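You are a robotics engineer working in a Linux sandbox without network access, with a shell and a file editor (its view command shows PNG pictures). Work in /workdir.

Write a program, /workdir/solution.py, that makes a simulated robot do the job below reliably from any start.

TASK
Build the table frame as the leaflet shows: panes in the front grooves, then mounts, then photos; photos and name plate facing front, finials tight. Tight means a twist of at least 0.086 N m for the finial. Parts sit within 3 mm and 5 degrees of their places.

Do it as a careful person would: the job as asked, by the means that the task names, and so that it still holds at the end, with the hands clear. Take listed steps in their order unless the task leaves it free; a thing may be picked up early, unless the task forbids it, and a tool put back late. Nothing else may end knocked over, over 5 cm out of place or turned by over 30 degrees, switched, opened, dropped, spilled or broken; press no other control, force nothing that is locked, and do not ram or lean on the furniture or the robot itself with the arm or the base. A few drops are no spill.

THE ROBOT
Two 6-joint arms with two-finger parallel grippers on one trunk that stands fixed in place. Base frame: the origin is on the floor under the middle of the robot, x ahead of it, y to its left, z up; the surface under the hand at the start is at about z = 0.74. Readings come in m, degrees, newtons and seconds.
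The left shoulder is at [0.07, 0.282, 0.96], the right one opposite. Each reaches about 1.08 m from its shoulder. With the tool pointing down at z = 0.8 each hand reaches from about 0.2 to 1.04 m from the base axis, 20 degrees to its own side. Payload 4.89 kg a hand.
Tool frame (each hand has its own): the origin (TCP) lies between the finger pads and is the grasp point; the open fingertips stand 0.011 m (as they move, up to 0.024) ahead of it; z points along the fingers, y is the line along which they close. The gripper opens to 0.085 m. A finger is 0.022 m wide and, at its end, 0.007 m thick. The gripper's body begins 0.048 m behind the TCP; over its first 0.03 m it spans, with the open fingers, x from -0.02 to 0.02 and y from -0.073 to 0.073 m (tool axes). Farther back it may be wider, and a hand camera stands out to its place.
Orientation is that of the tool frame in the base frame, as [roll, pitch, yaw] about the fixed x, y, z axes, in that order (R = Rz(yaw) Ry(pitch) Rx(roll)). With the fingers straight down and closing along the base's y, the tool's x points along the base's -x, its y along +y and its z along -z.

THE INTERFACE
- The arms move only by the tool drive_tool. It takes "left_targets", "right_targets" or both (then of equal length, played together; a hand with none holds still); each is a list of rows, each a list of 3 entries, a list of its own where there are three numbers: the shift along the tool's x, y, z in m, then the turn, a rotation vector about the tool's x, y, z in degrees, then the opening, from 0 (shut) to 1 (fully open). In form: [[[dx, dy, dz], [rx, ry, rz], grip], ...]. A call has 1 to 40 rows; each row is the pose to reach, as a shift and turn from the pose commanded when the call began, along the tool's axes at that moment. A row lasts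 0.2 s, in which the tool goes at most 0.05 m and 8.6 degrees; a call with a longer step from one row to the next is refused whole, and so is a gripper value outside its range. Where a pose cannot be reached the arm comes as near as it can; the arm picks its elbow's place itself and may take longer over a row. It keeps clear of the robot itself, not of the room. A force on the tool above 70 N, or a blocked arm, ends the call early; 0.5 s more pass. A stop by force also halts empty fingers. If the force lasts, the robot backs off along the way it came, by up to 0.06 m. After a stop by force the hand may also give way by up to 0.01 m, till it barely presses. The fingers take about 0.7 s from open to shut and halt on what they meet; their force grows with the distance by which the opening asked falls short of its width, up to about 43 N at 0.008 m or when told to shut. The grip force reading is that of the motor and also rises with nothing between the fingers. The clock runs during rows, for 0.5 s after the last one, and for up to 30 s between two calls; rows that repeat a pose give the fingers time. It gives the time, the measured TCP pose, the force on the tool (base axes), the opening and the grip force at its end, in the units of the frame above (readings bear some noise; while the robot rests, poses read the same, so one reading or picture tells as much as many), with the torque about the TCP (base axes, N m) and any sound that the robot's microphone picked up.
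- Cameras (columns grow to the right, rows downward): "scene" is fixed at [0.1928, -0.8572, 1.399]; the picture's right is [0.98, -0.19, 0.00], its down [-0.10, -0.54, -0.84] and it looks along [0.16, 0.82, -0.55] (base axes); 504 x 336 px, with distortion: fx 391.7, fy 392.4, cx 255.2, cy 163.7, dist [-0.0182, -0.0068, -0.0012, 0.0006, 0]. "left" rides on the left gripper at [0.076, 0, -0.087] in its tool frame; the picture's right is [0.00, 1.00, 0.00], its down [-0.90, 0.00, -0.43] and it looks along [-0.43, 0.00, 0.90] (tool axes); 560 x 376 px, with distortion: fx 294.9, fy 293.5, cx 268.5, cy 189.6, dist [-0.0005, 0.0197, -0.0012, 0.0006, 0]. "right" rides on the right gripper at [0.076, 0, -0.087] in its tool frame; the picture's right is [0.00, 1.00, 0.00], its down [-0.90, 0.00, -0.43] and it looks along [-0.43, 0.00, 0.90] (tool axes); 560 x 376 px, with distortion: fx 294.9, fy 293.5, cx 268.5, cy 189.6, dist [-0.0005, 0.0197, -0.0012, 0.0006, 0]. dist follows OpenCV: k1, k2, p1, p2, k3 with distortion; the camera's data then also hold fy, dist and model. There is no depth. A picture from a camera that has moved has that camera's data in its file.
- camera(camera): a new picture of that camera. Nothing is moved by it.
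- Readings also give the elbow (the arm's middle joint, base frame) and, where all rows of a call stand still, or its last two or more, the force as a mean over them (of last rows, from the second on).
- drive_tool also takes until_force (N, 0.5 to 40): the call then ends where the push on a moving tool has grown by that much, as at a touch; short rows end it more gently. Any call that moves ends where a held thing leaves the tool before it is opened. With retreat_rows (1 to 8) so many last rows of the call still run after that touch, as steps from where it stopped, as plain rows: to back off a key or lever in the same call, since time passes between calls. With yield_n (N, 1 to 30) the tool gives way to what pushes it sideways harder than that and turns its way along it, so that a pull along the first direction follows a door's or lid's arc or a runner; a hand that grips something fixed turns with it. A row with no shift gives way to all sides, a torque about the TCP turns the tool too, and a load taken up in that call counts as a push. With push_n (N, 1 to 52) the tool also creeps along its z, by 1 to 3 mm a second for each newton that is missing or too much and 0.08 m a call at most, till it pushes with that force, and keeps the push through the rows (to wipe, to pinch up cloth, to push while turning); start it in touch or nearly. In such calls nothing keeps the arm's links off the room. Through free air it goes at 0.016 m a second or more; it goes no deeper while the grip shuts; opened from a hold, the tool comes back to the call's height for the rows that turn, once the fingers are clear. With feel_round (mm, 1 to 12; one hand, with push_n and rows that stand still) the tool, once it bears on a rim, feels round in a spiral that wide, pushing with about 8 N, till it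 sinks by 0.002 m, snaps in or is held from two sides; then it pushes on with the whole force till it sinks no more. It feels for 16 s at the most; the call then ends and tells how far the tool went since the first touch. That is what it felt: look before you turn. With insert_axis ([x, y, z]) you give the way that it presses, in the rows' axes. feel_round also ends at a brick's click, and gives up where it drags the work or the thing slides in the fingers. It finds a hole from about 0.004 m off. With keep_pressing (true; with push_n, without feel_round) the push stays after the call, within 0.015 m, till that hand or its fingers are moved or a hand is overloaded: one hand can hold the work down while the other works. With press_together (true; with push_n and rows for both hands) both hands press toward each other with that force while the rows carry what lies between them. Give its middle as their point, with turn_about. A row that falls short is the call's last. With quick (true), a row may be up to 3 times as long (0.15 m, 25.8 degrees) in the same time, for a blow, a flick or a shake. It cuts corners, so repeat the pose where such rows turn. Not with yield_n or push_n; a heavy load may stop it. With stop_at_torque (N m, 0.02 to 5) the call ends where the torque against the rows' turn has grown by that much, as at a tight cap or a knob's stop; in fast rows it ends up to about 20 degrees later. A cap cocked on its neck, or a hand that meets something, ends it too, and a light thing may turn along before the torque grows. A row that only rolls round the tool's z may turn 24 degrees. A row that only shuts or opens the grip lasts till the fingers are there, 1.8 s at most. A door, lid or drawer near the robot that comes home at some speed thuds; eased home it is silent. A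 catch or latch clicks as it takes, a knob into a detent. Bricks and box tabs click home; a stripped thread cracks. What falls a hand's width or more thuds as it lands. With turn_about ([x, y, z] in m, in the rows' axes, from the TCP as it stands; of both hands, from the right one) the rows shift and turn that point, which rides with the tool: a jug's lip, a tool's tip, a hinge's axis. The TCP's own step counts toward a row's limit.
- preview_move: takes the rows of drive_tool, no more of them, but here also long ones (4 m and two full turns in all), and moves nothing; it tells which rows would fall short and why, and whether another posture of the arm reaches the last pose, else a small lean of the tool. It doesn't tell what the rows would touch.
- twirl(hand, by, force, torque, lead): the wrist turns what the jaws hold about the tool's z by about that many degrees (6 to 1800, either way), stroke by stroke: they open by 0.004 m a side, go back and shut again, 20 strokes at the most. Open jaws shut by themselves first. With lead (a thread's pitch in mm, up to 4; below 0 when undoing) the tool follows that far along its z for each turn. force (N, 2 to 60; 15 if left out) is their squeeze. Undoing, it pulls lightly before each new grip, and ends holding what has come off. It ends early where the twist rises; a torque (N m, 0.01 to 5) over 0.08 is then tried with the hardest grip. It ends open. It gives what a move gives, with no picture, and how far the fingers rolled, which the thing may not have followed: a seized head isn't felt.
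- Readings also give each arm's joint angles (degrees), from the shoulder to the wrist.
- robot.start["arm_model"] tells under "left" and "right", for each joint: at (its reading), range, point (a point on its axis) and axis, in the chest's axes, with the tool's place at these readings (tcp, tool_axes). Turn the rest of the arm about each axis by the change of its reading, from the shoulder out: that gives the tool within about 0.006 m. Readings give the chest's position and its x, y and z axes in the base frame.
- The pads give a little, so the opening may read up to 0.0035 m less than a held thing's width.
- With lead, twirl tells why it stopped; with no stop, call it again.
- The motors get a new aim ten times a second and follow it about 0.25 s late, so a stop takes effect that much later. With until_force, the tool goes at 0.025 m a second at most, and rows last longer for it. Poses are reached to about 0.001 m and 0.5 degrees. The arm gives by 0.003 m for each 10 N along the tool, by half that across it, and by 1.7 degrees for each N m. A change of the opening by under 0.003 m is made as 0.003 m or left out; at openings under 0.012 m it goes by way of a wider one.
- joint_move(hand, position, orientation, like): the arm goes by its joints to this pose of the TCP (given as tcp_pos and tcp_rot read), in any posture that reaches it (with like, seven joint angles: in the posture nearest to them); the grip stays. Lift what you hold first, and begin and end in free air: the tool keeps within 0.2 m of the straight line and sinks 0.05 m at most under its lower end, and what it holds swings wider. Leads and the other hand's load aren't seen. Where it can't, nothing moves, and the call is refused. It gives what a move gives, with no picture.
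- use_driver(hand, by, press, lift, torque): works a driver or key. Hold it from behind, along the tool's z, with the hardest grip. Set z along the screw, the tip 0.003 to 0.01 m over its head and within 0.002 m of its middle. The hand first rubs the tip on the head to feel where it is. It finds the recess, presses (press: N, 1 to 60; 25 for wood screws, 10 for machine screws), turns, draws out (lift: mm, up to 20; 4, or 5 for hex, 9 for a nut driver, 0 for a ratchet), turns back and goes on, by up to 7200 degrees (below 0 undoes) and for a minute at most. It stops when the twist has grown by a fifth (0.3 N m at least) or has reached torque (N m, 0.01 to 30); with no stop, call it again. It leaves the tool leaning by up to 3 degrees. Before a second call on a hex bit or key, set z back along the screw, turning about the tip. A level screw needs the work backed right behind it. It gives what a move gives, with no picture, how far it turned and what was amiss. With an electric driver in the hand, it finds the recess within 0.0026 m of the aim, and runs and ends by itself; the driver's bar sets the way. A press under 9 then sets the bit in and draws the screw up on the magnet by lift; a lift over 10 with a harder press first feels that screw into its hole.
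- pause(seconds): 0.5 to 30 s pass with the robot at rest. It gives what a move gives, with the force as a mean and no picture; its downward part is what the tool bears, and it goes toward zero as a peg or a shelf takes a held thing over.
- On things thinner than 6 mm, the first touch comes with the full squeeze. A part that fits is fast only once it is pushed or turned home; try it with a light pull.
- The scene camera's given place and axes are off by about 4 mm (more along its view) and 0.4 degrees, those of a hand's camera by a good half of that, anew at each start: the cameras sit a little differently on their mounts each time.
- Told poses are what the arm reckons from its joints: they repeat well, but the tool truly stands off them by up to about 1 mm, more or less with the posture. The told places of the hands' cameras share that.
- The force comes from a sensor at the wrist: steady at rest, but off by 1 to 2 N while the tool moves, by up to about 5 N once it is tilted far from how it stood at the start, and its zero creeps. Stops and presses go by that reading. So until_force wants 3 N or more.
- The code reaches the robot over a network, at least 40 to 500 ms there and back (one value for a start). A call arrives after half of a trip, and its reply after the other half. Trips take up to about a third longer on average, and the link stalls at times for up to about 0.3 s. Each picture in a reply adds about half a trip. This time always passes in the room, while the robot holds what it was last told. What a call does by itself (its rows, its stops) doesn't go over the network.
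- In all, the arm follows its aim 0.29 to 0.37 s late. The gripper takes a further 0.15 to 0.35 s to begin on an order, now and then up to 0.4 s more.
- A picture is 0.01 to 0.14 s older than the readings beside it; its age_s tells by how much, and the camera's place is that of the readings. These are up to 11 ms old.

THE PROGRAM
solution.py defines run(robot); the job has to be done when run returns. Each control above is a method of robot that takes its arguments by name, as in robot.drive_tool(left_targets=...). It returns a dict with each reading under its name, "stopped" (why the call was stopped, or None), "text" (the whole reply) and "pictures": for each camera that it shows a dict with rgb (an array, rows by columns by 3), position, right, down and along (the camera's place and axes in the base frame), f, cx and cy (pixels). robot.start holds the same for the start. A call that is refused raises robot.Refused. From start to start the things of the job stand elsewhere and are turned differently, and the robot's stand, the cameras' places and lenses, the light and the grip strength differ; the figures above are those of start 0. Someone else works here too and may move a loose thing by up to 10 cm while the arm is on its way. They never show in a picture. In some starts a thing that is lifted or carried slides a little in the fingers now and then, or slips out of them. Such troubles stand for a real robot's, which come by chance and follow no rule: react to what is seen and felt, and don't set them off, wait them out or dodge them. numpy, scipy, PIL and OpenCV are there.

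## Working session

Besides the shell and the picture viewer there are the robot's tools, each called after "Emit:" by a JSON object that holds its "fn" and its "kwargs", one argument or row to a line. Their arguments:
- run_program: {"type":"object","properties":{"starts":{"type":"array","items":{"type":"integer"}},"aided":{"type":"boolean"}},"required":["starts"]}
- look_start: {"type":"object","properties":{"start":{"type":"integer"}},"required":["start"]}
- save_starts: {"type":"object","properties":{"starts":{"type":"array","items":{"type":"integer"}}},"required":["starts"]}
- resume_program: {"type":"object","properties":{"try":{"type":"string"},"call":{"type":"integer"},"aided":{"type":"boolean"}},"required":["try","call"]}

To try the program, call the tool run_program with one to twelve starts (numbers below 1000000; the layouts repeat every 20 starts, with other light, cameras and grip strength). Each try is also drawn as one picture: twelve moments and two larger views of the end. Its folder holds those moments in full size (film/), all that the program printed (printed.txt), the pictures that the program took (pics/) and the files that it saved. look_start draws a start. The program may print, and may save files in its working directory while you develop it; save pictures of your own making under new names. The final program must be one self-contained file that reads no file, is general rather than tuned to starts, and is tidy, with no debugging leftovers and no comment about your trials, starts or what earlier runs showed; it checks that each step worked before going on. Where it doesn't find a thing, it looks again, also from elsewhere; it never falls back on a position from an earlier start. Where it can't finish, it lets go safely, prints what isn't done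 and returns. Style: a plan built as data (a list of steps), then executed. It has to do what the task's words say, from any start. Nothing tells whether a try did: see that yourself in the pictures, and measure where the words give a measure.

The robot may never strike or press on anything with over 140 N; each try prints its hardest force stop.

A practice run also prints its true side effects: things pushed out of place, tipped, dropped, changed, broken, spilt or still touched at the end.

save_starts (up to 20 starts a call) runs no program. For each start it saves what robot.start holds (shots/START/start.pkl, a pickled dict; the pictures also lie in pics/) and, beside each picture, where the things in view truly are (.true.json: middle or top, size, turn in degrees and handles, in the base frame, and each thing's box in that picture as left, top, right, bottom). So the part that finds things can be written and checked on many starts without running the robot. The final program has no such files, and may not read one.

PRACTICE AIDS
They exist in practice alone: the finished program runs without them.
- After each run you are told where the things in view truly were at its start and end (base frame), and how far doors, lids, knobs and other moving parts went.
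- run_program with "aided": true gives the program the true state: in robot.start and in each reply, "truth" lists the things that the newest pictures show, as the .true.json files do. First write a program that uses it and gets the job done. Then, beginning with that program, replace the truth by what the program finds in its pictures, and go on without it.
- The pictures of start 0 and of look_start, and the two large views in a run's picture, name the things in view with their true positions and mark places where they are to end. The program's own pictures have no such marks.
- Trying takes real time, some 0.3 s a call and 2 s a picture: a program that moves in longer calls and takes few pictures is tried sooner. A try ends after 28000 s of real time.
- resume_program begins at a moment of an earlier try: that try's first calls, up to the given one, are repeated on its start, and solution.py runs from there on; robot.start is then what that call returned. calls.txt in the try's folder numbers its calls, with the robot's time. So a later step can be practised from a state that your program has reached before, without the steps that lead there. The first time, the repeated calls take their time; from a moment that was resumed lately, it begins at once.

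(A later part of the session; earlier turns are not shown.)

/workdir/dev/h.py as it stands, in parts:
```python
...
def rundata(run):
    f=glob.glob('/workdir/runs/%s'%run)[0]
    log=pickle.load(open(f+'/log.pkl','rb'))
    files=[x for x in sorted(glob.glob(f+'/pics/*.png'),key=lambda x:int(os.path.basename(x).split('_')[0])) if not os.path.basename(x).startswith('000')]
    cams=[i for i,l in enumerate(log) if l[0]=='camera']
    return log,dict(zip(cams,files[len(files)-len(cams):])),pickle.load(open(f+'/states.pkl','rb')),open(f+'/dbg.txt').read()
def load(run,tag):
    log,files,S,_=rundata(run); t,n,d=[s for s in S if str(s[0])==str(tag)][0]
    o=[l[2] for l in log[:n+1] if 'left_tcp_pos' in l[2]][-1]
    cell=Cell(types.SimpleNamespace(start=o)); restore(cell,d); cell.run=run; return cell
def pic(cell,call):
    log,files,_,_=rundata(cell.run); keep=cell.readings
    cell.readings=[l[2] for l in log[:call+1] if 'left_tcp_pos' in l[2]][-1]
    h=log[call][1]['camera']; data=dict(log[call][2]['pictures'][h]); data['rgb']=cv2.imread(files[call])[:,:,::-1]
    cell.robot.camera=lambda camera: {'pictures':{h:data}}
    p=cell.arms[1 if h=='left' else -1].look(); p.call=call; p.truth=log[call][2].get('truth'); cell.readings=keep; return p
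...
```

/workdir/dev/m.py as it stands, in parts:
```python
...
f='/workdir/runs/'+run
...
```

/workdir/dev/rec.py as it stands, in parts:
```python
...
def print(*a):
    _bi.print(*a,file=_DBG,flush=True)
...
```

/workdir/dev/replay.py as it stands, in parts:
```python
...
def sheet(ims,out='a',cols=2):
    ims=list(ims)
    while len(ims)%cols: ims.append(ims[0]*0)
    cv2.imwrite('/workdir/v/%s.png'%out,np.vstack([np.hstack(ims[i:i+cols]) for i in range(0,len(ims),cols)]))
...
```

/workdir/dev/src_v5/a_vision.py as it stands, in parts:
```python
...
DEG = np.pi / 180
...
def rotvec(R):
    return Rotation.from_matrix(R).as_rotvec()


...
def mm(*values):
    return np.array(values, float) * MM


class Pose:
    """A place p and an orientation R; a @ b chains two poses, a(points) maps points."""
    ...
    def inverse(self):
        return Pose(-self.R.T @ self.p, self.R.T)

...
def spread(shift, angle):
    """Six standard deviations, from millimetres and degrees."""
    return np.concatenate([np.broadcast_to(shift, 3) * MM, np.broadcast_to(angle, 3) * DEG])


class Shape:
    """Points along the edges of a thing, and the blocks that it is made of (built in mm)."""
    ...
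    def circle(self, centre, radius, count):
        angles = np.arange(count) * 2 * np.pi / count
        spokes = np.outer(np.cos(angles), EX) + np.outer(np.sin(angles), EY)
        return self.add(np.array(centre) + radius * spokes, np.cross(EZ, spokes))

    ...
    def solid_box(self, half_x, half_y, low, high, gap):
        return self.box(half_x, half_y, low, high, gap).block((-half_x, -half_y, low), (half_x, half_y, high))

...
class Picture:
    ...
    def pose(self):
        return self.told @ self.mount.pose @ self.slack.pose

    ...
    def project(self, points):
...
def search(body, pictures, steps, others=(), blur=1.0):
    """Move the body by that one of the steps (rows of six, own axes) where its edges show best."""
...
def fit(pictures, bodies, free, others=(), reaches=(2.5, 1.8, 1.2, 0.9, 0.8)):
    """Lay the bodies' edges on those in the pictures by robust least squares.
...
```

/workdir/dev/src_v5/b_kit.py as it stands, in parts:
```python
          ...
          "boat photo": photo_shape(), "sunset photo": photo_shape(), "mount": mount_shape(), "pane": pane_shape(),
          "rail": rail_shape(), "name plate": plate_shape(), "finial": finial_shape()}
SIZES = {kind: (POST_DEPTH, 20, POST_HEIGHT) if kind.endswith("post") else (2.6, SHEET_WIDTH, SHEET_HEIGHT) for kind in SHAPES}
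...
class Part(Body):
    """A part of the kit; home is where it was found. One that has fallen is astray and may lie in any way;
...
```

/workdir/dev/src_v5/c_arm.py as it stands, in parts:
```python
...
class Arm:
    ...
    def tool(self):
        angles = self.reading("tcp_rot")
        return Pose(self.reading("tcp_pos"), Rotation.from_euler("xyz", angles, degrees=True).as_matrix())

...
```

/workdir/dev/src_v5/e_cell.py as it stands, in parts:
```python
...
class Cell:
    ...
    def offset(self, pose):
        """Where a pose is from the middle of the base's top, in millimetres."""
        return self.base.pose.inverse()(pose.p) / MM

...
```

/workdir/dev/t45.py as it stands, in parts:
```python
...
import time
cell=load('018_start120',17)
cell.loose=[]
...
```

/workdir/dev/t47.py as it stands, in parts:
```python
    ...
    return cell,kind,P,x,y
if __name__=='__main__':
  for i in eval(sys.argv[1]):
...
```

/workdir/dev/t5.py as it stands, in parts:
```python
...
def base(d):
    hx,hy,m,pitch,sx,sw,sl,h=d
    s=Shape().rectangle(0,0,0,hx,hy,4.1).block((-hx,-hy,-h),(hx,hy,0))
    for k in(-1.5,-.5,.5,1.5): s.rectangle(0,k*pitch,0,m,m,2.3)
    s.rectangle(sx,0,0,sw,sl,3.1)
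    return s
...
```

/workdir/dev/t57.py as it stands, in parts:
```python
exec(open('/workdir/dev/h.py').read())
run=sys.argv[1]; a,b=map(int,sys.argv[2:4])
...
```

View /workdir/v/a.png

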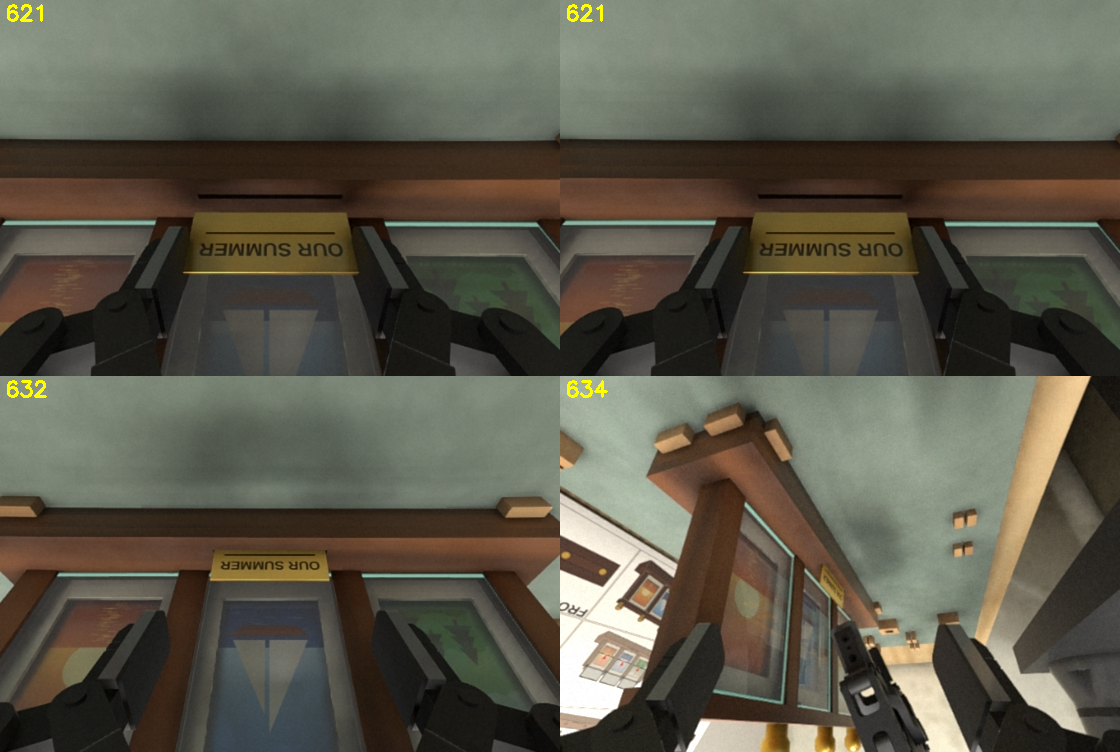

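```bash
cd /workdir && sed -n 30,60p dev/replay.py; cat > dev/t58.py <<'EOF'
exec(open('/workdir/dev/h.py').read())
import re
def watch_case(run):
    log,files,S,dbg=rundata(run); seg=dbg[dbg.index('STEP name plate'):]
    call=int(re.search(r'  watch .* (\d+)\n',seg).group(1)); cell=load(run,17)
    cs=[c for c in sorted(files) if c<=call][-2:]; ps=[pic(cell,c) for c in cs]
    F=[f for f in pickle.load(open('/workdir/runs/%s/fits.pkl'%run,'rb')) if f[0]==call and f[2] and f[2][0][0]=='name plate']
    part=Part('name plate',Pose(*F[0][2][0][1:3]))
    for p,(c,pp_,R) in zip(ps,F[0][1]): p.slack.pose=(p.told@p.mount.pose).inverse()@Pose(pp_,R)
    return cell,ps,part
if __name__=='__main__':
  for run in ['023_start%d'%i for i in range(208,216)]+['018_start120','018_start122','018_start123','018_start125']:
    cell,ps,part=watch_case(run); start=part.pose; out=[]
    for h,t in ((30,1),(29.5,1),(30.5,1),(30,0.75),(30,1.25)):
        part.shape=Shape().solid_box(t,35,0,h,1.5); part.pose=start
        sh=fit(ps,[part],{part:spread([2,1,2],[0.3,5,0.3])},cell.frame,reaches=(1.2,0.9,0.8,0.8))[part]
        out.append('%.2f %5.1f x%5.2f'%(sh,rotvec(cell.base.pose.R.T@part.pose.R)[1]/DEG,cell.offset(part.pose)[0]+28))
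    print(run,' | '.join(out))
EOF
python3 dev/t58.py
```

```text
        pts,n=p.edge_samples(b,[*bodies,*others])
        if not len(pts): continue
        uv=p.project(b.pose(pts)); off,s_=p.nearest_edges(uv,n,0.8)
        for (u,v),o,s in zip((uv+.5)*z-.5,off,s_):
            cv2.circle(im,(int(round(u*8)),int(round(v*8))),8,(0,255,0) if abs(o)<0.9 and s>0.5 else (0,0,255),-1,cv2.LINE_AA,3)
    if crop is not None: im=im[int(crop[1]*z):int(crop[3]*z),int(crop[0]*z):int(crop[2]*z)]
    return im
def around(p,point,bodies=(),r=40,z=5,others=()):
    u,v=np.rint(p.project(np.array(point))).astype(int); u=np.clip(u,r,p.size[0]-r); v=np.clip(v,r,p.size[1]-r)
    return draw(p,list(bodies),z,others,(u-r,v-r,u+r,v+r))
def sheet(ims,out='a',cols=2):
    ims=list(ims)
    while len(ims)%cols: ims.append(ims[0]*0)
    cv2.imwrite('/workdir/v/%s.png'%out,np.vstack([np.hstack(ims[i:i+cols]) for i in range(0,len(ims),cols)]))
def dimfit(make,d0,items,others=()):
    d0=np.array(d0,float); A=np.eye(len(d0))*0.01; b=np.zeros(len(d0)); s0=make(d0)
    Js=[(make(d0+1e-6*e).points-s0.points)/1e-6 for e in np.eye(len(d0))]
    for p,pose in items:
        W=pose(s0.points); seen=p.sees(W,[Body('',s0,pose),*others])
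        uv=p.project(W); al=p.project(pose(s0.points+MM*s0.tangents))-uv; seen&=np.linalg.norm(al,axis=1)>.15
        if not seen.any(): continue
        n=unit(al[seen])[:,::-1]*(1,-1); off,s=p.nearest_edges(uv[seen],n,1.5)
        J=np.array([((p.project(pose(s0.points+0.01*j))-uv)[seen]*n).sum(1)/0.01 for j in Js]).T
        w=s/(1+(off/0.8)**2)**2; A+=J.T@(J*w[:,None]); b+=J.T@(w*off)
    return d0+np.linalg.solve(A,b)
023_start208 0.71   1.9 x 0.43 | 0.71  -3.4 x 0.76 | 0.86  -3.1 x 0.74 | 0.94  -1.6 x 0.40 | 0.71   2.6 x 0.71
023_start209 0.96  -1.2 x 0.23 | 0.96   0.5 x-0.01 | 0.69  -0.3 x 0.15 | 0.97  -0.8 x 0.06 | 0.90  -1.2 x 0.56
023_start210 0.95  -1.0 x-0.10 | 0.94   0.3 x-0.17 | 0.94  -2.4 x 0.08 | 0.74   0.4 x-0.33 | 0.95  -1.5 x 0.23
023_start211 0.84   0.7 x-0.14 | 0.97   0.2 x-0.09 | 0.72  -0.7 x-0.00 | 0.83   0.9 x-0.40 | 0.84  -1.4 x 0.29
023_start212 0.95  -1.9 x-0.18 | 0.96  -0.2 x-0.43 | 0.95  -3.6 x-0.09 | 0.96  -1.8 x-0.72 | 0.94  -1.8 x 0.17
023_start213 0.95  -1.2 x 0.45 | 0.95   0.5 x 0.21 | 0.95  -2.7 x 0.66 | 0.95  -1.0 x 0.09 | 0.95  -1.3 x 0.84
023_start214 0.95  -1.8 x 0.49 | 0.95  -0.2 x 0.11 | 0.69  -0.3 x 0.32 | 0.94  -2.0 x-0.19 | 0.94  -1.9 x 0.70
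023_start215 0.93  -1.1 x 0.76 | 0.93   0.6 x 0.52 | 0.65   0.2 x 0.55 | 0.93  -1.0 x 0.35 | 0.83  -1.0 x 0.99
018_start120 0.94  -1.9 x-0.97 | 0.94  -0.3 x-1.15 | 0.94  -3.5 x-0.74 | 0.84  -0.8 x-1.17 | 0.94  -2.2 x-0.50
018_start122 0.91  -1.2 x 0.21 | 0.92   0.6 x 0.03 | 0.66   0.2 x 0.02 | 0.91  -1.0 x-0.23 | 0.91  -1.2 x 0.54
018_start123 0.72   3.8 x 0.44 | 0.48   1.6 x 0.57 | 0.93  -3.0 x 0.91 | 0.97  -0.8 x 0.75 | 0.47   2.5 x 0.76
018_start125 0.94  -1.5 x 0.53 | 0.94   0.1 x 0.33 | 0.94  -2.7 x 0.57 | 0.95  -1.1 x 0.13 | 0.84  -2.0 x 0.81
```

```bash
cd /workdir && cat > dev/t59.py <<'EOF'
exec(open('/workdir/dev/h.py').read())
run='023_start208'; cell=load(run,17); log,files,S,dbg=rundata(run)
import re
cs=[int(m) for m in re.findall(r'  watch .* (\d+)\n',dbg)]
ims=[]
for c in (609,cs[13],cs[4],cs[14]):
    p=pic(cell,c); h=log[c][1]['camera']; cell.readings=[l[2] for l in log[:c+1] if 'left_tcp_pos' in l[2]][-1]
    arm=cell.arms[-1 if h=='left' else 1]; im=cv2.resize(p.rgb[:,:,::-1],None,fx=1.5,fy=1.5,interpolation=cv2.INTER_CUBIC)
    for pt in [(x,0,z) for x in (-38,-53,38) for z in (-62,-83,-100,-130)]:
        u=p.project(arm.tool(mm(*pt)))*1.5; cv2.circle(im,tuple(int(v) for v in u),2,(0,0,255) if pt[0]==-53 else (0,255,0),-1)
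    ims.append(im)
sheet(ims,'a',2)
EOF
python3 dev/t59.py; ls runs/023_start208/film
```

```text
00_0s.png
01_50s.png
02_111s.png
03_192s.png
04_267s.png
05_419s.png
06_581s.png
07_865s.png
08_1076s.png
09_1315s.png
10_1496s.png
11_1879s.png
```

View /workdir/v/a.png

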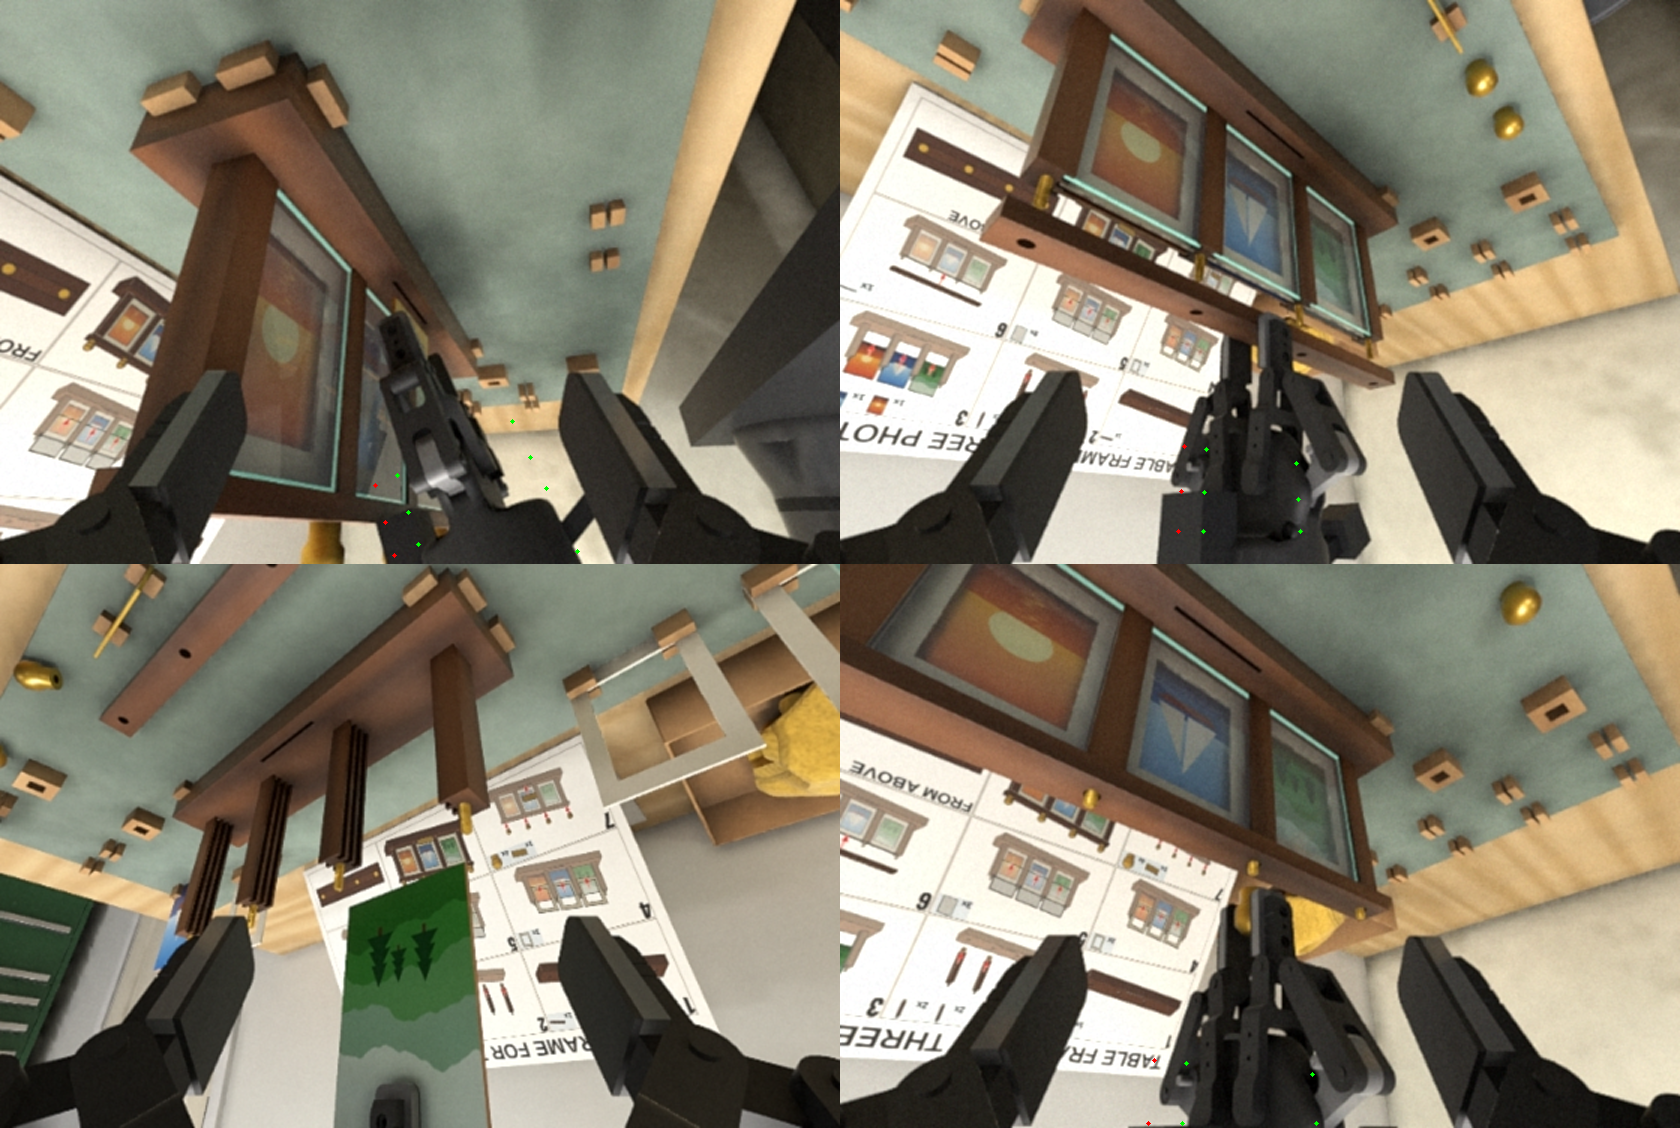

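View /workdir/runs/023_start208/film.png

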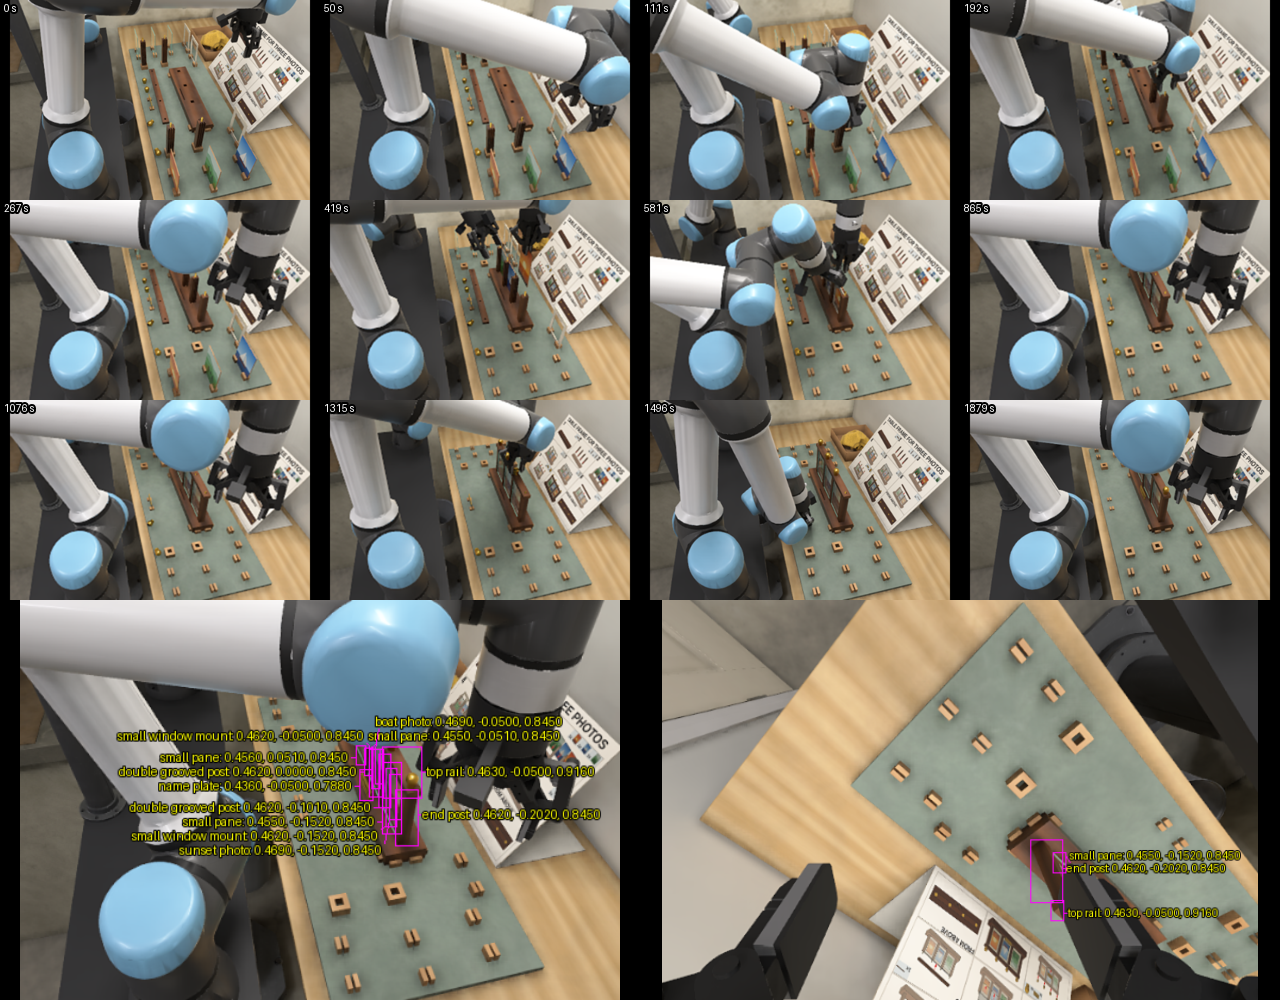

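```bash
cd /workdir && ls && wc -l src/*.py && cat dev/final.sh && cat dev/mk.sh && cat dev/ed.py
```

```text
__pycache__
dev
pics
runs
shots
solution.py
src
start0
v
   468 src/a_vision.py
   182 src/b_kit.py
   185 src/c_arm.py
   325 src/d_find.py
   219 src/e_cell.py
   292 src/f_handle.py
   266 src/g_recover.py
   122 src/h_steps.py
    51 src/y_plan.py
    14 src/z_run.py
  2124 total
#!/bin/bash
cd /workdir; cat src/0_head.py src/[a-z]_*.py 2>/dev/null | grep -v '#D$' > solution.py; python3 -m py_compile solution.py; wc solution.py; python3 -m pyflakes solution.py 2>/dev/null
#!/bin/bash
cd /workdir; cat src/[a-y]_*.py dev/rec.py > solution.py
if [ -n "$2" ]; then python3 - "$2" "$3" >> solution.py <<'P'
import sys,pickle,glob
S=pickle.load(open(glob.glob('/workdir/runs/%s*'%sys.argv[1])[0]+'/states.pkl','rb'))
t,n,d=[s for s in S if str(s[0])==sys.argv[2]][0]
print('STATE=',repr(d)); print('TAG=',repr(t)); print('RUN=',repr(sys.argv[1])); print('resume at call',n,file=sys.stderr)
P
else echo "STATE=None" >> solution.py; fi
cat dev/$1.py >> solution.py
def sub(f,a,b):
    s=open('/workdir/src/'+f).read(); assert s.count(a)==1,(f,a,s.count(a)); open('/workdir/src/'+f,'w').write(s.replace(a,b))
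```

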